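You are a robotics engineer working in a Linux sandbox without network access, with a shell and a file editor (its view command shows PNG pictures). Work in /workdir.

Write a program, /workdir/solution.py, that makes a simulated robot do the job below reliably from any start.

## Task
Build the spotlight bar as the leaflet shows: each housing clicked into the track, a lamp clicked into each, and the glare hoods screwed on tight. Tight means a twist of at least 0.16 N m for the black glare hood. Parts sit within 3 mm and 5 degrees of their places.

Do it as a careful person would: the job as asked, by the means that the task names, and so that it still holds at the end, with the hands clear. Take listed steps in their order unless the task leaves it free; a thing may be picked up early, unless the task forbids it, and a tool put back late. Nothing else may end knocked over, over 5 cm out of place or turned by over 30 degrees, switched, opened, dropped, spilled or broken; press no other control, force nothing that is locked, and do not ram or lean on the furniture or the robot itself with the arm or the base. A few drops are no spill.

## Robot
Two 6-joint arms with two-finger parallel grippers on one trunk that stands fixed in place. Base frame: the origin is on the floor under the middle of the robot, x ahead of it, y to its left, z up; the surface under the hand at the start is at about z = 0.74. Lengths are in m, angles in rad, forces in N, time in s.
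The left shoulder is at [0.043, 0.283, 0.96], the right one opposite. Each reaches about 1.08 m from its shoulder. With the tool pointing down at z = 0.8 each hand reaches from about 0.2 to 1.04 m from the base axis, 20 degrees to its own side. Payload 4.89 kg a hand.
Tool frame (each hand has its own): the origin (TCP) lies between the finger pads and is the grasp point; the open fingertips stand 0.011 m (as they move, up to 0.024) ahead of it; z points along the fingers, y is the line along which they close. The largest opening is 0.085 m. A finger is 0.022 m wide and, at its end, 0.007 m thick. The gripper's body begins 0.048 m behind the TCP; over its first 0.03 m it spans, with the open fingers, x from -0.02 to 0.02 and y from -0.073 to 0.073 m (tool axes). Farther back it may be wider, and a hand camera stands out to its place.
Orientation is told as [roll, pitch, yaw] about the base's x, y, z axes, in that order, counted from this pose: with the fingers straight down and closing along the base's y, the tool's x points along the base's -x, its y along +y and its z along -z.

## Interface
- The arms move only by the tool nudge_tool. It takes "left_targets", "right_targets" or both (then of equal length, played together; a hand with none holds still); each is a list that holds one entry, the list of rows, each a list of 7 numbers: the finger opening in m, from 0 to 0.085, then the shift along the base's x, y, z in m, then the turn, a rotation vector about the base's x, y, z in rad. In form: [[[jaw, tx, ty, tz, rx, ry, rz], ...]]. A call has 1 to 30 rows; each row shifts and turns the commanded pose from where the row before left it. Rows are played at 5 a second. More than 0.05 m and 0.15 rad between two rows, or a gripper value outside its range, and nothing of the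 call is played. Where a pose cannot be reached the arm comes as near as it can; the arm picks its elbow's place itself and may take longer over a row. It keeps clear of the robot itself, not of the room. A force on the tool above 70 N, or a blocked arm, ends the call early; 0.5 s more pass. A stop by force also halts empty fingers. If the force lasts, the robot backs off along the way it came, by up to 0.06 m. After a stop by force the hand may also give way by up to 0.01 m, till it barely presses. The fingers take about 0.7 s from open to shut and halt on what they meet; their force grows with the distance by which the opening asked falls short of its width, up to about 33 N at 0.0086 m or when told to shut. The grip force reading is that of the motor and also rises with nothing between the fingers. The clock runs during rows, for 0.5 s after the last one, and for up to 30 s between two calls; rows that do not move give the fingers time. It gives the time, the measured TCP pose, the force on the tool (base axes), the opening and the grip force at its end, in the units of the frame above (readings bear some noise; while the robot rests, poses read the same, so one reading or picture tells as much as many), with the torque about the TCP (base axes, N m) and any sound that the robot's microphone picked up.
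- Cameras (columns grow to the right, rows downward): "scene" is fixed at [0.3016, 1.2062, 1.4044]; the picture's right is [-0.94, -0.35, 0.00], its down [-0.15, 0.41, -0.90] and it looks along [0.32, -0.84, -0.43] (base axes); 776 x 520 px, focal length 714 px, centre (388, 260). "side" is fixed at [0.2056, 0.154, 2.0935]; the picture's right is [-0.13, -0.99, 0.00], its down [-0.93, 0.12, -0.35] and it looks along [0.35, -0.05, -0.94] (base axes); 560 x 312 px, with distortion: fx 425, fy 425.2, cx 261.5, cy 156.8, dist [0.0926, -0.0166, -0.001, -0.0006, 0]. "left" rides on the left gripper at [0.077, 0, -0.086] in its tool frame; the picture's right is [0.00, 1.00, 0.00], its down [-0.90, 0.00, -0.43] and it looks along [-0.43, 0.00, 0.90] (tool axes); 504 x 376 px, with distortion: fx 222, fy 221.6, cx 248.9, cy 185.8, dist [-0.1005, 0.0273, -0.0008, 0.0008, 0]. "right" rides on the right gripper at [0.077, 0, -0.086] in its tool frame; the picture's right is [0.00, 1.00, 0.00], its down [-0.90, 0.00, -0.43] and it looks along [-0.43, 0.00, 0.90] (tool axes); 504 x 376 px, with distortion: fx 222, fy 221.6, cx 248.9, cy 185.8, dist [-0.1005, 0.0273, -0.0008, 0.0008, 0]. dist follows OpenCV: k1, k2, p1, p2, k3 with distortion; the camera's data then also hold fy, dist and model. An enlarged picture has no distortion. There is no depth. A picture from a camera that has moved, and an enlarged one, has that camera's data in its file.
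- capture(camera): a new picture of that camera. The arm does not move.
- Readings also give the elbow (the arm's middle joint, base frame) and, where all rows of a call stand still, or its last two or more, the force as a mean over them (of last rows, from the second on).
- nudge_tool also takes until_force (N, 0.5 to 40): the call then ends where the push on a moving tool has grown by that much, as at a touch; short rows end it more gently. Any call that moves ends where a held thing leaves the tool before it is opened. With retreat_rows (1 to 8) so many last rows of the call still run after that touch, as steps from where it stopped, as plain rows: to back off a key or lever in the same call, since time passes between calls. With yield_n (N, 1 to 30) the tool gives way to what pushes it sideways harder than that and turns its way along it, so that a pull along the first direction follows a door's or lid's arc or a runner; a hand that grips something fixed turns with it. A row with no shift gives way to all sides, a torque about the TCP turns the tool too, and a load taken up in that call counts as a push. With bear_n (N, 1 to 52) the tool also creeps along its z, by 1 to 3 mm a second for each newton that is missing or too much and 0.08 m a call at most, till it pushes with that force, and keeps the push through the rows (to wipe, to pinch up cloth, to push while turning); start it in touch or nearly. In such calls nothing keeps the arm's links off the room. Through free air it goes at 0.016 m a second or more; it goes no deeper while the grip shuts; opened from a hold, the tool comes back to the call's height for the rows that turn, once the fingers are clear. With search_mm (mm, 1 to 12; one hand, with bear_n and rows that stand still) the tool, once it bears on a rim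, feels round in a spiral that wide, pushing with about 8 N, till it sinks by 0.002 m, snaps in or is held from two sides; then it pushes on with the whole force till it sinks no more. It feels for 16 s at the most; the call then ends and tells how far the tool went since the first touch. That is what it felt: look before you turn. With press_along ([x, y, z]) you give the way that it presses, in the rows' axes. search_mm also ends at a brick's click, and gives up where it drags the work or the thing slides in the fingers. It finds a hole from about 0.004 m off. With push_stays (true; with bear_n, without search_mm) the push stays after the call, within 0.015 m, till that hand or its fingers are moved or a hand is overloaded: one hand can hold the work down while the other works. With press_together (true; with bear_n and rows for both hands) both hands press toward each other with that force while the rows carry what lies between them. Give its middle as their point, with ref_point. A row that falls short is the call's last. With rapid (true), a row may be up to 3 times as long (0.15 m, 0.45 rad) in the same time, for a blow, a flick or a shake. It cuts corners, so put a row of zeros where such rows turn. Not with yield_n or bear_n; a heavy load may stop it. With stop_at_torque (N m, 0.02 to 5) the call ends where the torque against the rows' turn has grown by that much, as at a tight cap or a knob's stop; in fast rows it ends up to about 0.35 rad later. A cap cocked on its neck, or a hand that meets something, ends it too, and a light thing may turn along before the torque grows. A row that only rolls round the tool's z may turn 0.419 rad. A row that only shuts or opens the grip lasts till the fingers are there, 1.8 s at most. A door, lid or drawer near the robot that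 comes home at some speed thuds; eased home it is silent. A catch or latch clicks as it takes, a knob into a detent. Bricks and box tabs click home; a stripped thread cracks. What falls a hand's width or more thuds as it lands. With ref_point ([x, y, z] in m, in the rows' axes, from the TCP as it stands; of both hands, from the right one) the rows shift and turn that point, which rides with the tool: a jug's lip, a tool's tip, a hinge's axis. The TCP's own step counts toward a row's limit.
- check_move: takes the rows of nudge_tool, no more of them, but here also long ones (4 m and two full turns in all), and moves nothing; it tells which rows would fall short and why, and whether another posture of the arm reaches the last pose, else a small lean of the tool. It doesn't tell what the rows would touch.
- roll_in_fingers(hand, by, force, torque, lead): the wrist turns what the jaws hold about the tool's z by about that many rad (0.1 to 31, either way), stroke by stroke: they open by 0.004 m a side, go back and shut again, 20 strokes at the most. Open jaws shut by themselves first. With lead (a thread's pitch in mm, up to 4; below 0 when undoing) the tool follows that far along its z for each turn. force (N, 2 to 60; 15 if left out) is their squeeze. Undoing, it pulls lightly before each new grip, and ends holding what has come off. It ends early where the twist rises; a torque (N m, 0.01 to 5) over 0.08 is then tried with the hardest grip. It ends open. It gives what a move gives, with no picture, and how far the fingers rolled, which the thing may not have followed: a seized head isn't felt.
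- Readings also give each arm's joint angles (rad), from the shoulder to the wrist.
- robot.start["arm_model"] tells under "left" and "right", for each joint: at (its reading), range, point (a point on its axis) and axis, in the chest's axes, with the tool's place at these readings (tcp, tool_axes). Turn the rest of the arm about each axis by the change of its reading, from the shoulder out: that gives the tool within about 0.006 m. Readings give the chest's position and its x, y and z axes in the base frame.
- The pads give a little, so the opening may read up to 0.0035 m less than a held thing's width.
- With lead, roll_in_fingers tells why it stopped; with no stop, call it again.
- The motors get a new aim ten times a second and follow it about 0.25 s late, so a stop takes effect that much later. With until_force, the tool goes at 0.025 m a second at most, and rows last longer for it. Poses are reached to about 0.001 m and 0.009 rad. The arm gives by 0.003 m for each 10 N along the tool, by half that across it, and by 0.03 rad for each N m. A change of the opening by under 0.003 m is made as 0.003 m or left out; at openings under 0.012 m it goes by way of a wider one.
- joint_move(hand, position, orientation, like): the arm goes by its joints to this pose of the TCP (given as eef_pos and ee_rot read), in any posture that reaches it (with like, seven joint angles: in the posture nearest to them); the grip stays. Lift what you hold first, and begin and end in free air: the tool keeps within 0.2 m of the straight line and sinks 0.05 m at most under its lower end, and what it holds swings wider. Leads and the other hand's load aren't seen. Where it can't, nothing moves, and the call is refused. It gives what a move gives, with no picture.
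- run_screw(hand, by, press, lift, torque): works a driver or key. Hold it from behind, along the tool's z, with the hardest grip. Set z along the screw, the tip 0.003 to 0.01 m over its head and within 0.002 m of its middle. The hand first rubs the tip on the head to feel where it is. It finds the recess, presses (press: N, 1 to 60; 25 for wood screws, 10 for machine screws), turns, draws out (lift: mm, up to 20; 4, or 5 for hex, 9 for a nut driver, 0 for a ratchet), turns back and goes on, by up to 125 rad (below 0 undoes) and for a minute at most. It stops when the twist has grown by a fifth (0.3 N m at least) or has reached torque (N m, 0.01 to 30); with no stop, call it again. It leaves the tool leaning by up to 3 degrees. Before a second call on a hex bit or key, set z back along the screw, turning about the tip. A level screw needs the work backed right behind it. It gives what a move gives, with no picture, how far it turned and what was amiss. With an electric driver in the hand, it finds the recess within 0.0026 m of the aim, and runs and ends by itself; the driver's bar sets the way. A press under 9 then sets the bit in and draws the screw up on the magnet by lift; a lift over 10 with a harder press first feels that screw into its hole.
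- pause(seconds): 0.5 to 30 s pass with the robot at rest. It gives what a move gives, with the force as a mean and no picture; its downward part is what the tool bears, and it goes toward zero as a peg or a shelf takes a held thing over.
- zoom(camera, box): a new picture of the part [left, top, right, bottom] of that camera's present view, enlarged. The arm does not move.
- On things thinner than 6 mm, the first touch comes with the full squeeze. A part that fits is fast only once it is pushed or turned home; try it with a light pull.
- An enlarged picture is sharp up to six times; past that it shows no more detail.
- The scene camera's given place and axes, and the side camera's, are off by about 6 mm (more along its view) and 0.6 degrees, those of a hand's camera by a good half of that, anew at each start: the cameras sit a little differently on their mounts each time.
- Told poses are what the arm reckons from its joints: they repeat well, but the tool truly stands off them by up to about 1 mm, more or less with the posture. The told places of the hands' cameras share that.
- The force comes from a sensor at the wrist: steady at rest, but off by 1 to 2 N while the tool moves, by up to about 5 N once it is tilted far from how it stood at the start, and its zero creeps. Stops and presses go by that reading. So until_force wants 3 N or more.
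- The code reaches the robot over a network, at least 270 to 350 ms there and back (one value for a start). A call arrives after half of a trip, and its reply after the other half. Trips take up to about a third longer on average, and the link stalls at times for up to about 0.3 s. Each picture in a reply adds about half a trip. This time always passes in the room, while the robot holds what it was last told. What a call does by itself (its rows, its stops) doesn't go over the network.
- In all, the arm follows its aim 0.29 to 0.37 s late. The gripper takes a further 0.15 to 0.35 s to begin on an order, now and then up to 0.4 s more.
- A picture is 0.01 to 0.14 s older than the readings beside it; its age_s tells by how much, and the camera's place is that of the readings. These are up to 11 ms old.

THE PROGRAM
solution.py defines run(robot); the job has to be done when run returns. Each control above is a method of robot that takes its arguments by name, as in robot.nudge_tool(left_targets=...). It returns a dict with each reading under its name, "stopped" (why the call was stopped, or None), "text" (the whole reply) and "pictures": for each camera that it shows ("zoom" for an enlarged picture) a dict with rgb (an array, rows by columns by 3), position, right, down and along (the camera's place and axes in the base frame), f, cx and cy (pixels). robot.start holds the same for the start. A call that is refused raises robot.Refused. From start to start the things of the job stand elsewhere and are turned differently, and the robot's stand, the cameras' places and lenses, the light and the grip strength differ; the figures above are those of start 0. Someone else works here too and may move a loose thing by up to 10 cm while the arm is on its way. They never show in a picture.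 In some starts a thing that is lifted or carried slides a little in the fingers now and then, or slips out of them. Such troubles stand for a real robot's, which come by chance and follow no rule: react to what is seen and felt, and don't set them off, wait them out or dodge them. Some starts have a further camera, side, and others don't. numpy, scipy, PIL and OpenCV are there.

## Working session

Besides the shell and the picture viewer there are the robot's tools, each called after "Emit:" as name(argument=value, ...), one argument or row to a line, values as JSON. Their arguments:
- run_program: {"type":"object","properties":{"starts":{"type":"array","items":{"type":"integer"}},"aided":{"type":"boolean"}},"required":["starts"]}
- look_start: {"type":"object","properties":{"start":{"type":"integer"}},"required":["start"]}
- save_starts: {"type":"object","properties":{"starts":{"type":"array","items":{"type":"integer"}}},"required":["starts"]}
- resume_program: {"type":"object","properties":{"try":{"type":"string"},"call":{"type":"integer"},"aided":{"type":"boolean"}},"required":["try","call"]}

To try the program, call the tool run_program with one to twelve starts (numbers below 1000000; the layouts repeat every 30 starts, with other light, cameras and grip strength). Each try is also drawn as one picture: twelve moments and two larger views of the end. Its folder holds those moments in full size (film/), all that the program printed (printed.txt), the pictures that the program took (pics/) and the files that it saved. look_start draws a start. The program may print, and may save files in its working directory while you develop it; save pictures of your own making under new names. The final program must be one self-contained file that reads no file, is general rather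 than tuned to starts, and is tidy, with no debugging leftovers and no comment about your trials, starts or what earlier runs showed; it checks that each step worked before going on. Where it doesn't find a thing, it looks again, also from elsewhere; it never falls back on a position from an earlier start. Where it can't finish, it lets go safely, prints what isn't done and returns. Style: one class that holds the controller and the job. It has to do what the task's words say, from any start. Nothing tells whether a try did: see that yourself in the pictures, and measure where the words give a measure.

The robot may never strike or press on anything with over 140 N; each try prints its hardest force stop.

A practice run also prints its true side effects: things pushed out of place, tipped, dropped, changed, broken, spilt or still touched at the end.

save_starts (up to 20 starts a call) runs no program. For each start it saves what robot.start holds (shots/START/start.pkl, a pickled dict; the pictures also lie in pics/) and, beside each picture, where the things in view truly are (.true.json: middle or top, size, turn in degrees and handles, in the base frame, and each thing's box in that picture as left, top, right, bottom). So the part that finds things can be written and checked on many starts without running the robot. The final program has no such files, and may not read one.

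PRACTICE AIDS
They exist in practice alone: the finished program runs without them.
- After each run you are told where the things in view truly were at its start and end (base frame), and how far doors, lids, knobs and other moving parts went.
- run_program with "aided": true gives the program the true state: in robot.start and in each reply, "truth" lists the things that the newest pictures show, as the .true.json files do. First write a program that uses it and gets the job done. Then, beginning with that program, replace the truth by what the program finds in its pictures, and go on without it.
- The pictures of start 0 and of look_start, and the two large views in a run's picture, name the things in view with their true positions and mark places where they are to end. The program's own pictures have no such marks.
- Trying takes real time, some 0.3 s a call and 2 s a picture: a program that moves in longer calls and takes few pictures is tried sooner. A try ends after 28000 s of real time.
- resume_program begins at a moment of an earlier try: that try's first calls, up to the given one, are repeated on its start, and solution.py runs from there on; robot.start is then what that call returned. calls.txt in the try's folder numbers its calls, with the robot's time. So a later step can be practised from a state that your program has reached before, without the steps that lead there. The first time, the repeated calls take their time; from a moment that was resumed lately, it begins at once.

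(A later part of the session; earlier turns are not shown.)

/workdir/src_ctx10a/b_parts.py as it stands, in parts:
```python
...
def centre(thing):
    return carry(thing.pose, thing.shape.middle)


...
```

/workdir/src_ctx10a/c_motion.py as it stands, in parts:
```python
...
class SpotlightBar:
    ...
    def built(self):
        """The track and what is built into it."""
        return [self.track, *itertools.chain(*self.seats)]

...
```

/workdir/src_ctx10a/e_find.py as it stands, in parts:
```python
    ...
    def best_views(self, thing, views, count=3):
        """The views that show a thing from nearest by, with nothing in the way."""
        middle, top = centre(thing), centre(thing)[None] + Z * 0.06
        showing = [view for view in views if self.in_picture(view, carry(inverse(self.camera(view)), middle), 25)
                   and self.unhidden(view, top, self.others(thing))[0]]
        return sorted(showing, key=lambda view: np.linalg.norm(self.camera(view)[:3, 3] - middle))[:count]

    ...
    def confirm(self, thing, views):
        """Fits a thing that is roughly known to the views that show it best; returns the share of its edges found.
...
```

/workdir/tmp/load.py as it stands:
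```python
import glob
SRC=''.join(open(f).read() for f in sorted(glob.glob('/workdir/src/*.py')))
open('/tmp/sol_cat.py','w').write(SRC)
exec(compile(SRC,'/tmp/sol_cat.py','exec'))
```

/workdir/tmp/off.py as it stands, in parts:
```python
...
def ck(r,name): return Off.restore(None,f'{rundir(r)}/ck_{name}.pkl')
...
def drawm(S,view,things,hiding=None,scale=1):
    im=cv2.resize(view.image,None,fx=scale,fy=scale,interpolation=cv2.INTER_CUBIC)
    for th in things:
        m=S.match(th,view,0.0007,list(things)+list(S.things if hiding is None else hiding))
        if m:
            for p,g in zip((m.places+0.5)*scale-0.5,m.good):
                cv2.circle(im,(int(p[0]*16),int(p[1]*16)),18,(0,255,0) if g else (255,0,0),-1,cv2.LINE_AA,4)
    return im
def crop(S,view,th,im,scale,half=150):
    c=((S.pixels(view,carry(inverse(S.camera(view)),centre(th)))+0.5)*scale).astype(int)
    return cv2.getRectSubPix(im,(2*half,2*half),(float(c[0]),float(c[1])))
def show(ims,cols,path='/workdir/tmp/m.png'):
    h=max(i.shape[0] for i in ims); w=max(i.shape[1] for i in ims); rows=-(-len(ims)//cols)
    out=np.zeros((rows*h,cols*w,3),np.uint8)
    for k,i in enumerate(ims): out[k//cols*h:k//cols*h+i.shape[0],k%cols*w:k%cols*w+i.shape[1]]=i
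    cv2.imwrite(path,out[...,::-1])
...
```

```bash
cd /workdir; cat src/e_find.py
```

```text
    # ------------------------------------------------------------------ finding things on the table

    def tones_seen(self, view, height):
        """The table's map at this height as a view shows it (+1 white, -1 black), and how well it does."""
        points, camera = np.dstack([MAP, np.full(MAP.shape[:2], self.table + height)]), self.camera(view)
        seen = carry(inverse(camera), points)
        grid = self.pixels(view, seen).astype(np.float32)
        colour = cv2.remap(view.image.astype(np.float32), grid[..., 0], grid[..., 1], cv2.INTER_LINEAR)
        free = np.zeros(points[::3, ::3].shape[:2], np.float32)
        inside = self.in_picture(view, seen)
        free[inside[::3, ::3]] = self.unhidden(view, points[::3, ::3][inside[::3, ::3]], view.load)
        free = inside & (cv2.resize(cv2.erode(free, np.ones((3, 3))), inside.shape[::-1]) > 0.99)
        steep = free * unit(camera[:3, 3] - points)[..., 2] ** 6
        warmth = colour[..., RED] / (colour[..., BLUE] + 1)
        wood = np.median(colour[(steep > 0.3) & (warmth >= np.median(warmth[steep > 0.3]))], axis=0)
        red, _, blue = np.moveaxis(colour / wood, -1, 0)
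        white = np.clip((blue - 1.15 * np.clip(red, 0.7, 1)) / 0.33, 0, 1)
        return white - (1 - white) * np.clip((0.9 - red) / 0.55, 0, 1), steep

    def tone_map(self, views, height):
        tones, weights = np.stack([self.tones_seen(view, height) for view in views], 1)
        return ((tones * weights).sum(0) / (weights.sum(0) + 1e-6)).astype(np.float32)

    @staticmethod
    def footprint(shape, rest):
        """The tones of a thing that rests so, seen from above, and the cells that it and a margin cover."""
        span = np.arange(-(count := shape.span // CELL + 4), count + 1) * CELL
        x, y, z = np.meshgrid(span, span, np.arange(0.109, 0, -0.003), indexing="ij")
        points = carry(inverse(rest), np.stack([x, y, z], -1))
        inside = shape.distance(points) < 0.0008
        top = np.take_along_axis(points, inside.argmax(2)[..., None, None], 2)[:, :, 0]
        solid = ndimage.binary_fill_holes(inside.any(2))
        tone = shape.tone(top) * solid
        return np.nan_to_num(tone), ndimage.binary_dilation(solid, iterations=4) & np.isfinite(tone)

    def proposals(self, tones, kind, rest):
        """The poses at which a thing that rests so matches the map, the best first."""
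        shape = PARTS[kind]
        pattern, cover = (a.astype(np.float32) for a in self.footprint(shape, rest))
        middle = ((len(pattern) - 1) / 2,) * 2
        yaws = np.arange(-np.pi, np.pi, 0.012 / shape.span)
        if kind in ("lamp", "hood") and abs(rest[2, 2]) > 0.99:
            yaws = yaws[:1]
        elif rest[2, 2] > 0.99:
            yaws = yaws[np.abs(yaws) < (0.6 if kind == "leaflet" else 1.6)]
        scores = []
        for yaw in yaws:
            spin = cv2.getRotationMatrix2D(middle, np.degrees(yaw), 1)
            turned, covered = (cv2.warpAffine(a, spin, a.shape) for a in (pattern, cover))
            turned -= covered * turned.sum() / covered.sum()
            spread = cv2.filter2D(tones ** 2, -1, covered) - cv2.filter2D(tones, -1, covered) ** 2 / covered.sum()
            norm = np.sqrt((turned ** 2).sum() * (spread + 0.02 * covered.sum()))
            scores.append(cv2.filter2D(tones, -1, turned) / norm)
        best, which = np.max(scores, 0), np.argmax(scores, 0)
        peaks = (best == ndimage.maximum_filter(best, 11)) & (best > 0.3) & (MAP[..., 0] < REACH)
        return [frame((*MAP[cell], self.table), turn(Z * yaws[which[cell]])) @ rest
                for cell in sorted(map(tuple, np.argwhere(peaks)), key=lambda cell: -best[cell])]

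    def best_views(self, thing, views, count=3):
        """The views that show a thing from nearest by, with nothing in the way."""
        middle, top = centre(thing), centre(thing)[None] + Z * 0.06
        showing = [view for view in views if self.in_picture(view, carry(inverse(self.camera(view)), middle), 25)
                   and self.unhidden(view, top, self.others(thing))[0]]
        return sorted(showing, key=lambda view: np.linalg.norm(self.camera(view)[:3, 3] - middle))[:count]

    @staticmethod
    def resting_slack(thing, sideways):
        """The likely shifts and turns of a thing that rests on the table."""
        axis = thing.pose[:3, 2]
        slack = np.diag([sideways, sideways, 0.0002, 0.002, 0.002, min(sideways / thing.shape.span, 0.15)])
        if abs(axis[2]) < 0.9:
            slack[3:, 3:5] = np.transpose([0.12 * axis, 0.02 * np.cross(axis, Z)])
        return slack

    def confirm(self, thing, views):
        """Fits a thing that is roughly known to the views that show it best; returns the share of its edges found.
        A camera that isn't calibrated yet is allowed to sit a little off in each view."""
        shares, poses, start, mounts = [], [], thing.pose, dict(self.mount)
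        reaches = (30, 20, 12, 8, 5, 3, 2) if thing.kind == "leaflet" else (12, 8, 5, 3, 2, 1)
        for view in self.best_views(thing, views):
            self.put(thing, start)
            shares.append(self.fit(self.group(thing), [view], self.resting_slack(thing, 0.01), reaches, self.things,
                                   calibrate=view.hand not in self.calibrated))
            poses.append(thing.pose)
            self.mount.update(mounts)
        if not shares:
            return 0.0
        share = np.mean(sorted(shares)[-2:])
        self.put(thing, poses[np.argmax(shares - 0.1 * np.arange(len(shares)))] if share > LIKELY else start)
        return share

    def sight(self, thing, view):
        """Fits a loose part to a close view, if need be in height and tilt too; returns the share of edges found."""
        share, probe = self.confirm(thing, [view]), Thing(thing.kind, thing.pose)
        if share < 0.8:
            free = self.fit([probe], [view], (0.004, 0.003, 0.1, 0.1), (8, 5, 3, 2, 1.5, 1), self.others(thing))
            if free > max(share + 0.1, FOUND) and not self.is_sunk(probe, thing):
                thing.pose, share = probe.pose, free
        return share

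    def agreement(self, thing, views):
        """The share of a part's edges that are found where they are due, in the two views that show most of them."""
        slack = (0.001, 0.001, 0.01, 0.005)
        shares = [self.fit([Thing(thing.kind, thing.pose)], [view], slack, (3, 2, 1.5, 1), self.others(thing))
                  for view in self.best_views(thing, views, 4)]
        return np.mean(sorted([0, 0] + shares)[-2:])

    def is_taken(self, thing):
        """Tells whether a thing would be where another one is known to be."""
        middle = centre(thing)[None]
        return self.is_sunk(thing) or any(
            distance(other, middle)[0] < 0.008 or np.linalg.norm(centre(other) - middle) < 0.028
            for other in self.things if other.kind != "block")

    def is_sunk(self, thing, ignore=None):
        """Tells whether a part would reach into the table, the track or a loose thing."""
        points, others = surface(thing), [other for other in self.loose("leaflet", *STEPS) if other is not ignore]
        return thing.kind in STEPS and (
            points[:, 2].min() < self.table - 0.007 or distance(self.track, points).min() < -0.003
            or any((distance(other, points) < -0.004).mean() > 0.12 for other in others))

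    def is_borne(self, thing):
        """Tells whether a part would rest on something."""
        points = surface(thing)
        return min(points[:, 2].min() - self.table, self.gap(as_balls(points))) < 0.006

    def seek_resting(self, views, maps, kind, rest, height):
        """Things of a kind that may rest so, anywhere on the table, each with the share of its edges found."""
        found = (Thing(kind, pose) for pose in self.proposals(maps(height), kind, rest))
        found = itertools.islice(itertools.filterfalse(self.is_taken, found), {"lamp": 60, "leaflet": 4}.get(kind, 20))
        shares = {thing: self.confirm(thing, views) for thing in found}
        return {thing: self.agreement(thing, views) if self.calibrated and kind in STEPS else share
                for thing, share in shares.items() if share > LIKELY and not self.is_taken(thing)}

    def surprise(self, view):
        """For each line of sight to the table's map: the height at which it meets what is known,
        the tone seen along it, and by how much that differs from the tone that is due."""
        (tones, weights), eye = self.tones_seen(view, 0), self.camera(view)[:3, 3]
        ends = np.dstack([MAP, np.full(MAP.shape[:2], self.table)])
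        rays, levels = (eye - ends) / (eye[2] - self.table), np.arange(0.15, 0, -0.003)
        heights, due = np.where(weights > 0.01, 0.0, 1.0), np.zeros_like(tones)
        for thing in self.things:
            near = np.linalg.norm(np.cross(centre(thing) - ends, unit(rays)), axis=2) < thing.shape.span
            near &= heights < 1
            points = carry(inverse(thing.pose), ends[near, None] + rays[near, None] * levels[:, None])
            inside = thing.shape.distance(points) < 0.0008
            first = inside.argmax(1)
            top, tone = levels[first] * inside.any(1), thing.shape.tone(points[np.arange(len(first)), first])
            due[near], heights[near] = np.where(top > heights[near], (tone, top), (due[near], heights[near]))
        return eye, np.where(np.isnan(due), 1.0, heights), tones, np.nan_to_num(tones - due) ** 2

    def gains(self, kind, places, rotations, surprises, caution):
        """How much better the views are explained with a part at each of these poses."""
        *vectors, due = skin(kind)
        points, normals = (np.float32(v) @ np.float32(rotations).transpose(0, 2, 1) for v in vectors)
        points += places[:, None] - Z * self.table
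        total = -3 * (points[..., 2] < -0.003).mean(1)
        for eye, heights, tones, errors in surprises:
            sight = np.float32(eye - Z * self.table) - points
            cells = (points[..., :2] - sight[..., :2] * points[..., 2:] / sight[..., 2:] - MAP[0, 0]) / CELL + 0.5
            cells = np.ravel_multi_index(np.moveaxis(cells.astype(int), 2, 0), MAP.shape[:2], mode="clip")
            facing = np.maximum((normals * unit(sight[:, :1])).sum(2), 0) * (points[..., 2] > heights.take(cells))
            explained = errors.take(cells) - caution * (tones.take(cells) - due) ** 2
            total += 4 * (facing * explained).mean(1) / len(surprises)
        return total

    def guesses(self, kind, spot, surprises):
        """Poses of any kind near a spot at which a part explains the views, the best first."""
        shape, random, climbers = PARTS[kind], self.random, np.arange(20)
        places = (*spot, self.table) + random.uniform((-0.055, -0.055, 0.01), (0.055, 0.055, 0.14), (4000, 3))
        rotations = Rotation.from_quat(random.normal(size=(4000, 4))).as_matrix()
        best = np.argsort(-self.gains(kind, places, rotations, surprises, 0.4))[climbers]
        for spread in np.geomspace(1, 0.1, 14):
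            steps = random.normal(size=(len(climbers), 30, 6)) * spread
            steps[:, 0] = 0
            shifts, turns = np.split(steps.reshape(-1, 6), 2, axis=1)
            places = np.repeat(places[best], 30, axis=0) + 0.2 * shape.span * shifts
            rotations = Rotation.from_rotvec(0.5 * turns).as_matrix() @ np.repeat(rotations[best], 30, axis=0)
            gains = self.gains(kind, places, rotations, surprises, 1 - 0.5 * spread)
            best = gains.reshape(-1, 30).argmax(1) + 30 * climbers
        return [frame(places[i], rotations[i]) @ frame(-shape.middle)
                for i in best[np.argsort(-gains[best])] if gains[i] > 0.05]

    def seek_fallen(self, views, kind, spots):
        """Parts of a kind that may lie in any pose at these spots, each with the share of its edges found."""
        surprises, found = {id(view): self.surprise(view) for view in views}, []
        for spot in spots:
            near = self.best_views(Thing(kind, frame((*spot, self.table))), views, 5)
            for pose in self.guesses(kind, spot, [surprises[id(view)] for view in near])[:8] if near[1:] else ():
                thing = Thing(kind, pose)
                showing, slack = self.best_views(thing, views, 4), (0.004, 0.005, 0.15, 0.15)
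                if showing[1:] and self.fit([thing], showing, slack, (8, 5, 3, 2, 1.5, 1), self.things) > 0.45:
                    found.append(thing)
        return {thing: self.agreement(thing, views) for thing in found if self.is_borne(thing)}

    def searches(self, views, maps, kind, thorough):
        """The finds of one search after the other: in the seats, on the table, and round where a part was lost."""
        lost = kind in STEPS and kind in self.last_seen and self.calibrated
        if lost:
            seated = [Thing(kind, self.on_seat(kind, seat)) for seat in self.open_seats(kind)]
            yield {thing: self.agreement(thing, views) for thing in seated}
        for rest, height in PARTS[kind].rests:
            yield self.seek_resting(views, maps, kind, rest, height)
        for spots in (SPOTS[:9], SPOTS[9:])[:1 + thorough] if lost else ():
            yield self.seek_fallen(views, kind, self.last_seen[kind] + spots)

    def seek(self, views, maps, kind, thorough):
        """Seeks the missing things of a kind. Doubtful finds count only when all searches have failed."""
        shares, searches = {}, self.searches(views, maps, kind, thorough)
        while self.missing(kind) and (found := next(searches, None)) is not None:
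            shares.update(found)
            self.accept(shares, SURE if self.calibrated else FOUND)
        if thorough:
            self.accept(shares, LIKELY)

    def accept(self, shares, needed):
        """Notes the best of these finds, as far as such things are missing."""
        for thing in sorted(shares, key=shares.get, reverse=True):
            if (self.missing(thing.kind) and shares[thing] > needed and not self.is_sunk(thing)
                    and all(np.linalg.norm(centre(other) - centre(thing)) > 0.022 for other in self.known(thing.kind))):
                self.add(thing)

    def add(self, thing):
        """Notes a thing that is found; a part that has dropped straight into a seat is left there."""
        if thing.kind == "hood" and thing.pose[2, 2] < 0:
            thing.pose = tipped(thing, X * np.pi)
        self.things.append(thing)
        for seat in self.open_seats(thing.kind) if thing.kind in STEPS else ():
            seated = self.on_seat(thing.kind, seat)
            if thing.pose[2, 2] > 0.997 and np.linalg.norm(thing.pose[:3, 3] - seated[:3, 3]) < 0.0035:
                thing.pose = seated
                self.seats[seat].append(thing)
                if thing.kind != "hood" and self.has_clicked():
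                    self.note_fast(seat)

    def seek_bar(self, views, maps):
        """Finds the track, with whatever is built into it; tells whether it did."""
        (rest, height), start, found = self.track.shape.rests[0], self.track.pose, []
        for rank, pose in enumerate(self.proposals(maps(height), "track", rest)[:5]):
            self.put(self.track, spun(pose, np.pi * (pose[:3, 0] @ start[:3, 0] < 0)))
            if (share := self.confirm(self.track, views)) > LIKELY:
                found.append((0.05 * rank - share, self.track.pose))
        self.put(self.track, self.cheapest(found)[1] if found else start)
        return bool(found)

    def seek_block(self, views):
        """Finds the lamps' block by the lamps that stand in it."""
        lamps = np.array([thing.pose[:3, 3] for thing in self.known("lamp")
                          if thing.pose[2, 2] > 0.9 and 0.015 < thing.pose[2, 3] - self.table < 0.023]).reshape(-1, 3)
        holes = np.outer([-1, 0, 1], X * HOLE_PITCH * MM)

        def holds_them(block):
            apart = carry(block.pose, holes)[:, None, :2] - lamps[:, :2]
            return (np.linalg.norm(apart, axis=2).min(0) < 0.012).all()

        if len(lamps) and not any(map(holds_them, self.known("block"))):
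            blocks = [Thing("block", frame((*lamps[0, :2], self.table), turn(Z * yaw)) @ frame(hole))
                      for yaw in np.arange(0, np.pi, 0.1) for hole in holes]
            blocks = sorted(filter(holds_them, blocks), key=lambda block: self.confirm(block, views))
            if blocks:
                self.things = [thing for thing in self.things if thing.kind != "block"] + blocks[-1:]

    def survey(self, places):
        """Pictures of the table from above."""
        views = []
        for hand, side in zip(HANDS, (1, -1)):
            self.make_way(hand)
            for x, y, height, tilt in places:
                if self.travel(hand, frame((x, side * y, self.table + height), turn(-Y * tilt) @ DOWN)):
                    views.append(self.look(hand))
        return views

    def take_stock(self, views, thorough=False):
        """Checks the known things in these views and seeks the others; tells whether all are known then."""
        maps = functools.cache(lambda height: self.tone_map(views, height))
        for thing in self.loose("leaflet", *STEPS):
            if self.confirm(thing, views) < LIKELY:
                self.forget(thing)
        self.bar_known = self.confirm(self.track, views) > 0.82 or self.seek_bar(views, maps)
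        for parts in self.seats:
            if self.bar_known and parts and parts[-1] not in self.fast and self.agreement(parts[-1], views) < LIKELY:
                self.forget(parts.pop())
        for kind in ("leaflet", "housing", "hood", "lamp"):
            self.seek(views, maps, kind, thorough)
        self.seek_block(views)
        return self.bar_known and not any(self.missing(kind) for kind in ("leaflet", *STEPS))

    def look_round(self):
        views = self.survey(FIRST_SURVEY)
        if not self.take_stock(views):
            views += self.survey(SECOND_SURVEY)
            self.take_stock(views, thorough=True)
        return views

    def calibrate(self, hand):
        """Learns how the hand's camera sits on it, and the table's height, from views all round the track."""
        self.make_way(hand)
        middle, views = centre(self.track), []
        for yaw, tilts in ((0, (0.44, -0.2)), (1.5, (0.3, -0.2)), (-1.5, (-0.2, 0.3))):
            for tilt in tilts[:5 - len(views)]:
                rotation = turn(Z * yaw) @ turn(-Y * tilt) @ DOWN
                poses = (frame(middle - X * back - rotation @ carry(self.mount[hand], Z * 0.27), rotation)
                         for back in (0, 0.06, 0.12))
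                if any(self.travel(hand, pose) for pose in poses if self.stance(hand, pose, WIDE, hover=0) is not None):
                    views.append(self.look(hand))
        mount, pose = self.mount[hand], self.track.pose
        if len(views) > 2 and self.fit(self.built(), views, (0.01, 0.001, 0.002, 0.03), (10, 6, 4, 2.5, 1.5, 1, 0.7),
                                       self.things, calibrate=True) > FOUND:
            self.table = self.track.pose[2, 3]
            return True
        self.mount[hand] = mount
        self.put(self.track, pose)
        return False
```

```bash
cd /workdir; ls runs/038_start817 | head -40; tail -60 runs/038_start817/log.txt | cut -c1-220
```

```text
calls.txt
ck_109.pkl
ck_119_r.pkl
ck_137.pkl
ck_148_r.pkl
ck_208.pkl
ck_211_r.pkl
ck_271.pkl
ck_281_r.pkl
ck_299.pkl
ck_303_r.pkl
ck_363_r.pkl
ck_39.pkl
ck_423_r.pkl
ck_44_r.pkl
ck_483_r.pkl
ck_62.pkl
ck_75_r.pkl
ck_92.pkl
ck_s137.pkl
ck_s166.pkl
ck_s18.pkl
ck_s208.pkl
ck_s229.pkl
ck_s271.pkl
ck_s299.pkl
ck_s321.pkl
ck_s363.pkl
ck_s381.pkl
ck_s39.pkl
ck_s423.pkl
ck_s441.pkl
ck_s483.pkl
ck_s62.pkl
ck_s92.pkl
ck_v102.pkl
ck_v103.pkl
ck_v104.pkl
ck_v111.pkl
ck_v12.pkl
[102] load housing [-0.  -0.  -0.1] [ 0.003  0.001 -0.006] [1.0]
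[103] bar [1.4 0.  0.1] 0.0017 share 0.9
[104] bar [-0.1  0.1 -0.1] 0.0009 share 1.0
[106] left 1.1 [-0.3 -0.1  1.2]
[107] press True 1 [-3.4  1.  26.8]
[109] PICK housing left 1.57 [0.7902 0.111  0.7699] 0.063
[111] sight housing [0.95] [0.776  0.1114 0.7623] 89
[111] sight housing [0.95] [0.776  0.1114 0.7623] 89
[111] sight hood [1.0] [0.7148 0.0083 0.7623] 0
[115] SET DOWN
DROP housing 116 [0.724 0.104 0.832]
[119] RECOVER
Looking again, since the housing has slipped out of the fingers.
[137] fallen housing [0.7653 0.1189 0.7632] tilt 74 False False 0.94 any
[137] stock True table 0.7396 trac[0.657, -0.143, 0.753] leaf[0.975, 0.045, 0.762] hood[0.715, 0.008, 0.762] hood[0.581, -0.001, 0.762] hood[0.576, 0.145, 0.762] lamp[0.763, -0.315, 0.782] lamp[0.831, -0.308, 0.782] lamp
[137] PICK housing left 0.79 [0.7805 0.1264 0.7735] 0.063
[140] sight housing [0.99] [0.7652 0.1192 0.7633] 74
[140] sight hood [1.0] [0.7151 0.0081 0.7622] 0
[140] sight housing [0.99] [0.7652 0.1192 0.7635] 74
DROP housing 145 [0.671 0.011 0.837]
[148] RECOVER
Looking again, since the housing has slipped out of the fingers.
[166] fallen hood [0.5396 0.0042 0.7621] tilt 0 False False 0.88 any
[166] stock False table 0.7396 trac[0.657, -0.143, 0.752] leaf[0.976, 0.044, 0.762] hood[0.709, -0.004, 0.762] hood[0.577, 0.145, 0.762] lamp[0.763, -0.315, 0.782] lamp[0.831, -0.308, 0.782] lamp[0.896, -0.301, 0.782] bl
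[208] fallen housing [0.6153 0.0024 0.7621] tilt 90 False False 0.87 any
[208] stock True table 0.7396 trac[0.656, -0.144, 0.753] leaf[0.976, 0.045, 0.762] hood[0.709, -0.005, 0.762] hood[0.577, 0.145, 0.762] lamp[0.762, -0.315, 0.782] lamp[0.83, -0.308, 0.782] lamp[0.897, -0.3, 0.782] bloc[0
[208] PICK housing left 1.15 [ 0.6508 -0.0868  0.7781] 0.063
[211] sight housing [0.55, 0.6] [ 0.6363 -0.0819  0.7622] 77
[211] RECOVER
Looking again, since the housing isn't where it was.
[229] stock False table 0.7396 trac[0.657, -0.143, 0.752] leaf[0.976, 0.044, 0.762] hood[0.71, -0.005, 0.762] hood[0.577, 0.145, 0.762] lamp[0.763, -0.315, 0.782] lamp[0.831, -0.308, 0.782] lamp[0.896, -0.3, 0.782] bloc[
[271] fallen housing [ 0.6369 -0.0814  0.7658] tilt 75 False False 0.69 any
[271] stock True table 0.7396 trac[0.657, -0.143, 0.753] leaf[0.976, 0.045, 0.762] hood[0.71, -0.005, 0.762] hood[0.577, 0.145, 0.762] lamp[0.763, -0.315, 0.782] lamp[0.83, -0.308, 0.782] lamp[0.897, -0.3, 0.782] bloc[0.
[271] PICK housing right 0.79 [ 0.6521 -0.0894  0.7759] 0.054
[273] sight housing [0.7, 0.7] [ 0.6369 -0.0817  0.7657] 74
[273] sight hood [0.97] [0.5393 0.0051 0.762 ] 0
[273] sight housing [0.86] [0.6157 0.0024 0.7625] 89
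[273] sight housing [0.7, 0.7] [ 0.637  -0.0817  0.7656] 73
DROP housing 278 [ 0.656 -0.143  0.835]
[281] RECOVER
Looking again, since the housing has slipped out of the fingers.
[299] fallen housing [ 0.6664 -0.1439  0.807 ] tilt 16 False False 0.96 any
[299] stock True table 0.7396 trac[0.657, -0.143, 0.753] leaf[0.976, 0.044, 0.762] hood[0.71, -0.004, 0.762] hood[0.577, 0.145, 0.762] lamp[0.763, -0.315, 0.782] lamp[0.83, -0.308, 0.782] lamp[0.897, -0.301, 0.782] bloc[
[299] PICK housing left 0.79 [ 0.6718 -0.1389  0.8255] 0.063
[302] sight housing [0.91] [ 0.6671 -0.1433  0.8066] 16
[302] sight housing [0.9] [ 0.6671 -0.1434  0.8065] 16
[303] RECOVER
Looking again, since the hand met something.
[321] stock False table 0.7396 trac[0.657, -0.143, 0.753] leaf[0.975, 0.044, 0.762] hood[0.709, -0.004, 0.762] hood[0.576, 0.145, 0.762] lamp[0.763, -0.315, 0.782] lamp[0.831, -0.308, 0.782] lamp[0.896, -0.301, 0.782] bl
[363] stock False table 0.7396 trac[0.657, -0.143, 0.753] leaf[0.975, 0.045, 0.762] hood[0.71, -0.005, 0.762] hood[0.577, 0.145, 0.762] lamp[0.762, -0.315, 0.782] lamp[0.83, -0.308, 0.782] lamp[0.897, -0.299, 0.782] bloc
[363] RECOVER
Looking again, since the track isn't to be seen.
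[381] stock False table 0.7396 trac[0.657, -0.143, 0.753] leaf[0.976, 0.044, 0.762] hood[0.71, -0.004, 0.762] hood[0.577, 0.145, 0.762] lamp[0.763, -0.315, 0.782] lamp[0.831, -0.308, 0.782] lamp[0.896, -0.301, 0.782] blo
[423] stock False table 0.7396 trac[0.657, -0.143, 0.753] leaf[0.976, 0.045, 0.762] hood[0.71, -0.005, 0.762] hood[0.577, 0.145, 0.762] lamp[0.762, -0.315, 0.782] lamp[0.83, -0.308, 0.782] lamp[0.897, -0.3, 0.782] bloc[0
[423] RECOVER
Looking again, since the track isn't to be seen.
[441] stock False table 0.7396 trac[0.657, -0.143, 0.753] leaf[0.976, 0.044, 0.762] hood[0.71, -0.004, 0.762] hood[0.576, 0.144, 0.762] lamp[0.763, -0.315, 0.782] lamp[0.83, -0.308, 0.782] lamp[0.896, -0.3, 0.782] bloc[0
[483] stock False table 0.7396 trac[0.657, -0.143, 0.753] leaf[0.976, 0.045, 0.762] hood[0.709, -0.005, 0.762] hood[0.577, 0.145, 0.762] lamp[0.762, -0.315, 0.783] lamp[0.83, -0.308, 0.782] lamp[0.896, -0.3, 0.782] bloc[
[483] RECOVER
Looking again, since the track isn't to be seen.
```

```bash
cd /workdir; cat tmp/off.py; sed -n 296,310p runs/038_start817/tap.txt | cut -c1-330; ls runs/038_start817/film runs/038_start817/pics | head -80; ls runs/038_start817/*.png; cat tmp/mv.py
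```

```text
exec(open('/workdir/tmp/load.py').read()); exec(open('/workdir/tmp/devlib.py').read())
import sys, re, json, glob
class Off(DevMixin,SpotlightBar): pass
def rundir(r):
    return r if os.path.isdir(str(r)) else sorted(glob.glob(f'/workdir/runs/*_start{r}'))[-1]
def ck(r,name): return Off.restore(None,f'{rundir(r)}/ck_{name}.pkl')
def oldview(S,r,n):
    """view n rebuilt from the tap log"""
    d=rundir(r); L=open(d+'/tap.txt').read().splitlines(); hand=L[n-1].split()[2]
    l=[l for l in L[:n] if f'nudge_tool {hand}' in l][-1]
    S.now[hand+'_eef_pos'],S.now[hand+'_ee_rot']=[eval(x) for x in re.search(r'-> p(\[.*?\]) r(\[.*?\])',l).groups()]
    S.now[hand+'_width']=float(re.search(r' w([\d.]+)',l).group(1))
    f=picfile(d,n); p=json.load(open(f[:-3]+'json')); p['rgb']=cv2.imread(f)[...,::-1].copy()
    return S.view(hand,p)
def drawm(S,view,things,hiding=None,scale=1):
    im=cv2.resize(view.image,None,fx=scale,fy=scale,interpolation=cv2.INTER_CUBIC)
    for th in things:
        m=S.match(th,view,0.0007,list(things)+list(S.things if hiding is None else hiding))
        if m:
            for p,g in zip((m.places+0.5)*scale-0.5,m.good):
                cv2.circle(im,(int(p[0]*16),int(p[1]*16)),18,(0,255,0) if g else (255,0,0),-1,cv2.LINE_AA,4)
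    return im
def crop(S,view,th,im,scale,half=150):
    c=((S.pixels(view,carry(inverse(S.camera(view)),centre(th)))+0.5)*scale).astype(int)
    return cv2.getRectSubPix(im,(2*half,2*half),(float(c[0]),float(c[1])))
def show(ims,cols,path='/workdir/tmp/m.png'):
    h=max(i.shape[0] for i in ims); w=max(i.shape[1] for i in ims); rows=-(-len(ims)//cols)
    out=np.zeros((rows*h,cols*w,3),np.uint8)
    for k,i in enumerate(ims): out[k//cols*h:k//cols*h+i.shape[0],k%cols*w:k%cols*w+i.shape[1]]=i
    cv2.imwrite(path,out[...,::-1])
def probe(S,view,th):
    pr=Thing(th.kind,view.tool@th.in_hand); pr.in_hand,pr.shape=th.in_hand,HELD_SHAPES[th.kind]; return pr
296 t=777.2 nudge_tool right {'rows': (11, 0.057, [0.2804, 0.0005, 0.0006, -0.002, -0.005, -0.002])} -> p[0.7806, -0.13, 1.0803] r[0.002, 0.003, 0.002] F[-0.9, -0.1, 2.9] T[-0.01, -0.13, 0.01] w0.0572 g0.1 stop=None []
297 capture right
298 t=780.5 nudge_tool right {'rows': (10, 0.057, [-0.0006, -0.27, -0.0007, -0.002, -0.003, -0.002])} -> p[0.7794, -0.4005, 1.0797] r[-0.001, 0.0, 0.004] F[-0.4, -0.9, 2.1] T[0.13, -0.07, 0.01] w0.0572 g0.0 stop=None []
299 capture right
300 t=814.6 nudge_tool right {'rows': (14, 0.057, [-0.3794, -0.1595, 0.0003, 0.001, 0.0, -0.004])} -> p[0.4005, -0.5597, 1.0795] r[-0.004, 0.0, -0.005] F[-0.6, 0.3, 2.6] T[-0.03, -0.08, 0.01] w0.0572 g0.1 stop=None []
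301 t=820.8 nudge_tool left {'rows': (26, 0.063, [0.2715, -0.6986, -0.1838, -0.9493, -0.3105, -1.3347])} -> p[0.6708, -0.1398, 0.8965] r[-0.375, -0.745, -1.34] F[0.7, 0.6, 0.2] T[-0.05, 0.04, -0.08] w0.0632 g0.1 stop=None []
302 capture left
303 t=824.0 nudge_tool left {'until_force': 8, 'rows': (4, 0.063, [0.0016, 0.0016, -0.0214, -0.0029, 0.0013, 0.005])} -> p[0.6742, -0.1378, 0.8786] r[-0.365, -0.756, -1.34] F[0.5, 0.2, 0.1] T[-0.01, 0.01, -0.02] w0.0632 g0.0 stop=stopped in row 4 (left hand): the force on the tool changed by as much as was asked; the commanded p
304 t=826.1 nudge_tool left {'rows': (6, 0.063, [0.0, 0.0, 0.07, 0.0, 0.0, 0.0])} -> p[0.6742, -0.1379, 0.9486] r[-0.367, -0.756, -1.341] F[0.4, 0.2, 0.3] T[0.0, 0.02, -0.07] w0.0632 g0.0 stop=None []
305 t=831.0 nudge_tool left {'rows': (20, 0.063, [-0.1742, 0.5379, 0.131, 0.9521, 0.3283, 1.3255])} -> p[0.5002, 0.3993, 1.0803] r[0.003, 0.001, 0.0] F[0.4, -0.3, -0.2] T[-0.02, 0.08, -0.01] w0.0632 g0.0 stop=None []
306 capture left
307 t=834.4 nudge_tool left {'rows': (10, 0.063, [-0.0002, -0.2693, -0.0007, -0.003, -0.001, 0.0])} -> p[0.4999, 0.1296, 1.0791] r[0.0, -0.002, 0.002] F[0.2, -0.2, 0.0] T[-0.03, 0.09, 0.01] w0.0632 g0.0 stop=None []
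308 capture left
309 t=838.0 nudge_tool left {'rows': (11, 0.063, [0.2801, 0.0004, 0.0005, -0.0, 0.002, -0.002])} -> p[0.7804, 0.1302, 1.0797] r[0.0, -0.002, 0.0] F[0.7, 0.1, -0.2] T[-0.07, 0.11, 0.0] w0.0632 g0.0 stop=None []
310 capture left
runs/038_start817/film:
00_0s.png
01_26s.png
02_80s.png
03_130s.png
04_178s.png
05_230s.png
06_299s.png
07_404s.png
08_530s.png
09_768s.png
10_953s.png
11_1165s.png

runs/038_start817/pics:
000_left.json
000_left.png
000_right.json
000_right.png
000_scene.json
000_scene.png
000_side.json
000_side.png
004_left.json
004_left.png
006_left.json
006_left.png
009_left.json
009_left.png
011_left.json
011_left.png
015_right.json
015_right.png
018_right.json
018_right.png
020_right.json
020_right.png
023_right.json
023_right.png
026_right.json
026_right.png
028_right.json
028_right.png
031_right.json
031_right.png
033_right.json
033_right.png
036_right.json
036_right.png
041_left.json
041_left.png
043_left.json
043_left.png
046_left.json
046_left.png
048_left.json
048_left.png
051_left.json
051_left.png
055_left.json
055_left.png
062_left.json
062_left.png
064_left.json
064_left.png
066_left.json
066_left.png
069_left.json
069_left.png
072_right.json
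072_right.png
075_right.json
075_right.png
077_right.json
077_right.png
079_right.json
079_right.png
083_left.json
083_left.png
097_left.json
runs/038_start817/film.png
import sys,cv2,glob; sys.path.insert(0,'/workdir/tmp'); from mont import mont
cols,scale=int(sys.argv[1]),float(sys.argv[2]); ims=[]
for f in sys.argv[3:]:
    i=cv2.imread(f)[...,::-1].copy(); cv2.putText(i,'/'.join(f.split('/')[-2:])[:-4],(4,16),0,0.5,(255,255,0),1); ims.append(i)
mont(ims,cols,'/workdir/tmp/m.png',scale)
```

```bash
cd /workdir; cat src/d_vision.py; cat tmp/dev1.py | head -120
```

```text
    # ------------------------------------------------------------------ pictures

    def view(self, hand, picture):
        return SimpleNamespace(
            hand=hand, image=picture["rgb"], focal=np.array([picture["f"], picture.get("fy", picture["f"])]),
            centre=np.array([picture["cx"], picture["cy"]]) - 0.5, lens=picture.get("dist"),
            tool=self.tool(hand), opening=self.width(hand),
            load=[Thing(load.kind, self.tool(hand) @ load.in_hand) for load in [self.held[hand]] if load])

    def camera(self, view):
        return view.tool @ self.mount[view.hand]

    @staticmethod
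    def pixels(view, points):
        """Where points given in the camera's frame show in its picture."""
        flat = points[..., :2] / np.maximum(points[..., 2:], 1e-3)
        if view.lens is not None:
            k1, k2, p1, p2, k3 = view.lens
            x, y = np.moveaxis(np.clip(flat, -3, 3), -1, 0)
            r = x * x + y * y
            gain = 1 + r * (k1 + r * (k2 + r * k3))
            flat = np.stack([x * gain + 2 * p1 * x * y + p2 * (r + 2 * x * x),
                             y * gain + p1 * (r + 2 * y * y) + 2 * p2 * x * y], -1)
        return flat * view.focal + view.centre

    def in_picture(self, view, points, border=4):
        shown = self.pixels(view, points)
        inside = (shown > border).all(-1) & (shown < np.array(view.image.shape[1::-1]) - 1 - border).all(-1)
        return inside & (np.linalg.norm(points[..., :2], axis=-1) < 1.7 * points[..., 2])

    def look(self, hand, places=None, margin=0.03):
        """A picture from the hand's camera: the whole view, or the part round these places enlarged."""
        if places is None:
            return self.view(hand, self.note(self.robot.capture(camera=hand))["pictures"][hand])
        whole = self.lenses[hand]
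        size = np.array(whole.image.shape[1::-1], float)
        seen = carry(inverse(self.tool(hand) @ self.mount[hand]), np.reshape(places, (-1, 3)))
        shown, spare = self.pixels(whole, seen), margin * whole.focal / np.maximum(seen[:, 2:], 0.05)
        low, high = (shown - spare).min(0), (shown + spare).max(0)
        half = size / 2 * np.clip(((high - low) / size).max(), 1 / 6, 0.85)
        middle = np.clip((low + high) / 2, half, size - half)
        box = [int(round(v)) for v in (*(middle - half), *(middle + half))]
        return self.view(hand, self.note(self.robot.zoom(camera=hand, box=box))["pictures"]["zoom"])

    # ------------------------------------------------------------------ fitting a part's edges to pictures

    @staticmethod
    def outline(edges, eye):
        """Where a part's edges lie as seen from `eye`, the way out across them, and which of them show."""
        points, tangents, first, second = (edges[:, i:i + 3] for i in (0, 3, 6, 9))
        radius, mode = edges[:, 12:13], edges[:, 13]
        sight = eye - points
        facing = [(normal * unit(sight)).sum(1) for normal in (first, second)]
        sight = sight - tangents * (sight * tangents).sum(1, keepdims=True)
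        out = np.cross(tangents, unit(sight))
        out *= np.sign((out * (second + first * (mode == OUTLINE)[:, None])).sum(1, keepdims=True))
        shows = np.where(mode == OUTLINE, facing[0] * facing[1] < 0, facing[0] > mode)
        near = np.minimum(radius / np.maximum(np.linalg.norm(sight, axis=1, keepdims=True), 1e-6), 1)
        return points + radius * (out * np.sqrt(1 - near ** 2) + unit(sight) * near), out, shows

    def unhidden(self, view, points, things, own=None):
        """Which of these points, lying on the thing `own`, neither the gripper nor the things hide."""
        eye = self.camera(view)[:3, 3]
        sight, depths = unit(eye - points), np.arange(0.05, 0.15, 0.004)
        in_gripper = gripper_distance(carry(inverse(view.tool), eye - sight[:, None] * depths[:, None]), view.opening)
        free = ~((in_gripper < 0) & (depths < np.linalg.norm(eye - points, axis=1, keepdims=True))).any(1)
        steps = np.concatenate([np.geomspace(0.002, 0.02, 9), np.arange(0.026, 0.22, 0.007)])
        for thing in set(things):
            near = free & (np.linalg.norm(np.cross(centre(thing) - points, sight), axis=1) < thing.shape.span)
            ray = points[near, None] + sight[near, None] * steps[:, None]
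            free[near] = distance(thing, ray).min(1, initial=1) > (-0.0005 if thing is own else 0.001)
        return free

    @staticmethod
    def find_edges(view, places, normals, tones, colours, reach):
        """The offsets along the normals to the likeliest edges of the right tone, and their steepness."""
        offsets = np.arange(-np.ceil(reach) - 2, np.ceil(reach) + 2.1, 0.5)
        rows, image, profile = np.arange(len(places)), view.image @ CHANNELS, 0
        for along in (-1.2, 0, 1.2):
            start = places + along * normals[:, ::-1] * [1, -1]
            grid = (start[:, None] + offsets[:, None] * normals[:, None]).astype(np.float32)
            strip = cv2.remap(image, grid[..., 0], grid[..., 1], cv2.INTER_CUBIC, borderMode=cv2.BORDER_REPLICATE)
            profile = profile + strip[rows, :, colours.astype(int)] / 3
        slope = 2 * ndimage.gaussian_filter1d(profile, 1.6, order=1, axis=1)
        slope = np.where(tones[:, None] == 0, np.abs(slope), -tones[:, None] * slope)
        inner = slope[:, 1:-1]
        peaks = np.where((inner >= slope[:, :-2]) & (inner > slope[:, 2:]), np.maximum(inner, 0), 0)
        best = (np.sqrt(peaks) * np.exp(-0.85 * (offsets[1:-1] / reach) ** 2)).argmax(1)
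        a, b, c = (slope[rows, best + k] for k in range(3))
        fraction = np.clip(0.25 * (a - c) / np.minimum(a - 2 * b + c, -1e-6), -0.5, 0.5)
        return offsets[best + 1] + fraction, peaks[rows, best]

    def match(self, thing, view, reach, hiding):
        """Measures, for each edge sample that shows, how far the picture's edge lies from the model's."""
        edges, camera = thing.shape.edges, self.camera(view)
        points, out, shows = self.outline(edges, carry(inverse(thing.pose), camera[:3, 3]))
        points, to_camera = carry(thing.pose, points), inverse(camera)
        shows &= self.in_picture(view, carry(to_camera, points))
        shows[shows] = self.unhidden(view, points[shows], [*hiding, *view.load * (thing.in_hand is None)], thing)
        if shows.sum() < 6:
            return None
        points, edges, out = points[shows], edges[shows], out[shows]
        places = self.pixels(view, carry(to_camera, points))
        flow = np.stack([(self.pixels(view, carry(to_camera, points + 1e-5 * axis)) - places) / 1e-5
                         for axis in np.eye(3)], 2)
        tangents, outward = (np.einsum("nij,nj->ni", flow, v @ thing.pose[:3, :3].T) for v in (edges[:, 3:6], out))
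        normals = unit(tangents[:, ::-1] * [1, -1])
        normals *= np.sign((normals * outward).sum(1, keepdims=True))
        gradient = np.einsum("ni,nij->nj", normals, flow)
        scale = np.median(np.linalg.norm(gradient, axis=1))
        reach = max(2.0, reach * scale)
        offsets, steepness = self.find_edges(view, places, normals, edges[:, 14], edges[:, 15], reach)
        return SimpleNamespace(points=points, places=places, gradient=gradient, offsets=offsets,
                               steepness=steepness, noise=max(np.hypot(0.3, 0.00012 * scale), reach / 6),
                               good=(steepness > 2.5) & (np.abs(offsets) < np.hypot(0.8, 0.0004 * scale)))

    def fit(self, group, views, slack, reaches=(6, 4, 2.5, 1.5, 1, 0.7), hiding=(), calibrate=False):
        """Moves things as one so that their edges meet those in the views; returns the share that do.

        `slack` is how far they may be off sideways and in height (m), in tilt and in yaw (rad), or else a
        6 x 6 matrix whose columns are their likely shifts and turns. `reaches` (mm) are the distances over
        which edges are sought, round by round. With `calibrate` the camera's mount is fitted too."""
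        if np.ndim(slack) == 1:
            slack = np.diag(np.array(slack)[[0, 0, 1, 2, 2, 3]])
        hand, starts = views[0].hand, [thing.pose for thing in group]
        mount, middle = self.mount[hand], centre(group[0])
        mount_slack = np.repeat([0.003, 0.005], 3) * calibrate
        view_slack = np.repeat([0.0003, 0.001], 3) * (len(views) > 1)
        total = np.zeros(12 + 6 * len(views))
        for reach in (*reaches, None):
            seen = [(i, match) for i, view in enumerate(views) for thing in group
                    if (match := self.match(thing, view, (reach or reaches[-1]) * MM, [*group, *hiding]))]
            if not seen:
                return 0.0
            if reach is None:
                good = np.concatenate([match.good for _, match in seen])
                return good.sum() / max(len(good), 30)
            blocks = []
            for i, match in seen:
                camera = self.camera(views[i])
                gradient, local = match.gradient @ camera[:3, :3], carry(inverse(camera), match.points)
                by_camera = -np.hstack([gradient, np.cross(local, gradient)])
                block = np.zeros((len(local), len(total)))
                block[:, :6] = np.hstack([match.gradient, np.cross(match.points - middle, match.gradient)]) @ slack
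                block[:, 6:12], block[:, 12 + 6 * i:18 + 6 * i] = by_camera * mount_slack, by_camera * view_slack
                blocks.append(np.c_[block / match.noise, match.offsets / match.noise,
                                    np.clip((match.steepness - 1.5) / 6, 0, 1)])
            table = np.vstack(blocks)
            jacobian, offsets, trust = table[:, :-2], table[:, -2], table[:, -1]
            total[12:] = 0
            step = np.zeros_like(total)
            for bound in (4, 3, 2, 1.5, 1.5, 1.5):
                weighted = jacobian.T * (0.3 * trust / (1 + ((offsets - jacobian @ step) / bound) ** 2))
                step = np.linalg.solve(weighted @ jacobian + np.eye(len(total)), weighted @ offsets - total)
            total += step
            shift, spin = np.split(slack @ total[:6], 2)
            for thing, start in zip(group, starts):
                thing.pose = frame(middle + shift - turn(spin) @ middle, turn(spin)) @ start
            if calibrate:
                shift, spin = np.split(mount_slack * total[6:12], 2)
                self.mount[hand] = mount @ frame(shift, turn(spin))


class Dev(DevMixin, SpotlightBar):
    SNAP = False

    def say(s, *a):
        print(f'[{s.robot.n}]', *a)

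    def sight(s, thing, view):
        s.shares = []; r = super().sight(thing, view); s.say('sight', thing.kind, s.shares, centre(thing), round(np.degrees(np.arccos(np.clip(thing.pose[2, 2], -1, 1)))))
        return r

    def take_stock(s, views, thorough=False):
        s.views = views; s.checkpoint(f's{s.robot.n}'); s.views = None
        r = super().take_stock(views, thorough)
        s.say('stock', r, 'table', round(s.table, 4), ' '.join(f'{t.kind[:4]}{np.round(centre(t), 3).tolist()}' for t in s.things))
        pickle.dump([(t.kind, t.pose) for t in s.things], open(f'things_{s.robot.n}.pkl', 'wb'))
        return r

    def accept(s, shares, needed):
        s.offered = shares; super().accept(shares, needed); s.offered = None

    def add(s, thing):
        super().add(thing)
        if s.calibrated: s.say('fallen', thing.kind, centre(thing), 'tilt', round(np.degrees(np.arccos(np.clip(thing.pose[2, 2], -1, 1)))), thing in s.built(), thing in s.fast, round(s.offered[thing], 2), 'any' * hasattr(thing, 'agree'))

    def ribs(s, hood, view, hiding):
        r = super().ribs(hood, view, hiding); s.say('ribs', round(r, 2), round(s.share, 2)); return r

    def calibrate(s, hand):
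        r = super().calibrate(hand); s.say('calibrate', hand, r, s.table); return r

    def look(s, hand, *a):
        v = super().look(hand, *a); s.last_view = v
        s.__dict__.setdefault('names', {})[id(v.image)] = s.robot.n
        s.checkpoint(f'v{s.robot.n}'); return v

    def sight_bar(s, view, sideways):
        p = s.track.pose
        try: super().sight_bar(view, sideways)
        finally:
            d = inverse(p) @ s.track.pose
            s.say('bar', np.round(d[:3, 3] * 1000, 1), round(turn_vector(d[:3, :3])[2], 4), 'share', round(s.share, 2))
            if s.SNAP: s.snap(view, s.built(), 'bar')

    def fit(s, *a, **k):
        s.share = super().fit(*a, **k); s.shares = getattr(s, 'shares', [])[-17:] + [round(float(s.share), 2)]; return s.share

    def agreement(s, thing, views):
        r = super().agreement(thing, views); thing.agree = round(float(r), 2)
        if thing in s.built(): s.say('sits', thing.kind, round(r, 2))
        return r

    def measure_load(s, hand, view, hiding=()):
        th = s.held[hand]; p = th.in_hand; s.shares = []
        try: super().measure_load(hand, view, hiding)
        finally:
            d = inverse(p) @ th.in_hand
            s.say('load', th.kind, np.round(d[:3, 3] * 1000, 1), np.round(turn_vector(d[:3, :3]), 3), s.shares)
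            if s.SNAP:
                pr = Thing(th.kind, view.tool @ th.in_hand); pr.in_hand, pr.shape = th.in_hand, HELD_SHAPES[th.kind]
                s.snap(view, [pr], 'load')

    def pick(s, thing, hand, lean, pose, opening):
        s.say('PICK', thing.kind, hand, round(lean, 2), pose[:3, 3], round(opening, 3)); return super().pick(thing, hand, lean, pose, opening)

    def best_push(s, thing):
        r = super().best_push(thing); s.say('PUSH FREE', thing.kind, centre(thing), r and (r[0], r[2])); return r

    def set_down(s, hand, seats):
        s.say('SET DOWN'); return super().set_down(hand, seats)

    def height_left(s, hand, seat):
        h = super().height_left(hand, seat)
        if getattr(s, 'said', None) != s.robot.n: s.say('left', round(h * 1000, 1), s.force(hand)); s.said = s.robot.n
        return h

    def press_home(s, hand):
        n = s.robot.n; r = super().press_home(hand); s.say('press', r, s.robot.n - n, s.force(hand)); return r

    def push_in(s, seat):
        s.say('PUSH IN', seat); return super().push_in(seat)

    def tighten(s, seat):
        s.say('TIGHTEN', seat); s.total = 0; return super().tighten(seat)

    def roll(s, hand, axis, angle, sink=0.0, **k):
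        a = s.tool(hand); r = super().roll(hand, axis, angle, sink, **k)
        if angle > 0:
            s.total += wrap(turn_vector(a[:3, :3] @ s.tool(hand)[:3, :3].T)[2] - angle / 2) + angle / 2
            s.say('roll', round(angle, 2), 'total', round(s.total, 2), 'ran', r, s.force(hand))
        return r

    def twist(s, hand, axis):
        r = super().twist(hand, axis); s.say('twist', round(r, 3), 'held' if s.width(hand) < 0.055 else 'open'); return r

    def draw_tight(s, hand, hood):
        r = super().draw_tight(hand, hood); s.say('drawn', r); return r

    def next_step(s):
        s.checkpoint(s.robot.n)
        return super().next_step()

    def get_clear(s):
        return super().get_clear()

    def note_trouble(s, t):
        s.say('RECOVER'); super().note_trouble(t); s.checkpoint(f'{s.robot.n}_r')


def run(robot):
    import io, contextlib
    buf = io.StringIO(); t0 = time.time()
    S = Dev(Tap(robot))
    try:
        with contextlib.redirect_stdout(buf): S.work()
    finally:
        open('log.txt', 'w').write(buf.getvalue())
        L = buf.getvalue().splitlines()
        print('fast', len(S.fast), 'calls', S.robot.n, 'real', round(time.time() - t0), '|', ' | '.join(l.replace('Looking again, since ', '') for l in L if not l.startswith('[') or 'PUSH' in l or 'DOWN' in l))
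```

```bash
cd /workdir; cat > tmp/a1.py <<'E'
exec(open('/workdir/tmp/off.py').read())
S=ck(817,'s321'); V=S.views
print(len(V)); print([ (t.kind,centre(t).round(3)) for t in S.things])
print([[t.kind for t in p] for p in S.seats])
S.shares=[]
class O2(Off):
    def fit(s,*a,**k):
        r=super().fit(*a,**k); print('  fit',round(r,2)); return r
S.__class__=O2
print(S.confirm(S.track,V))
bv=S.best_views(S.track,V); print(len(bv))
ims=[crop(S,v,S.track,drawm(S,v,S.built(),scale=2),2,260) for v in (bv or V[3:7])]
show(ims,3)
E
python3 tmp/a1.py
```

```text
8
[('track', array([ 0.657, -0.143,  0.753])), ('leaflet', array([0.976, 0.044, 0.762])), ('hood', array([ 0.71 , -0.004,  0.762])), ('hood', array([0.577, 0.145, 0.762])), ('lamp', array([ 0.763, -0.315,  0.782])), ('lamp', array([ 0.83 , -0.308,  0.782])), ('lamp', array([ 0.897, -0.301,  0.782])), ('block', array([ 0.825, -0.305,  0.757])), ('housing', array([ 0.532, -0.138,  0.8  ])), ('hood', array([0.539, 0.004, 0.762])), ('housing', array([0.615, 0.002, 0.762])), ('housing', array([ 0.667, -0.143,  0.806]))]
[['housing'], [], []]
0.0
0
```

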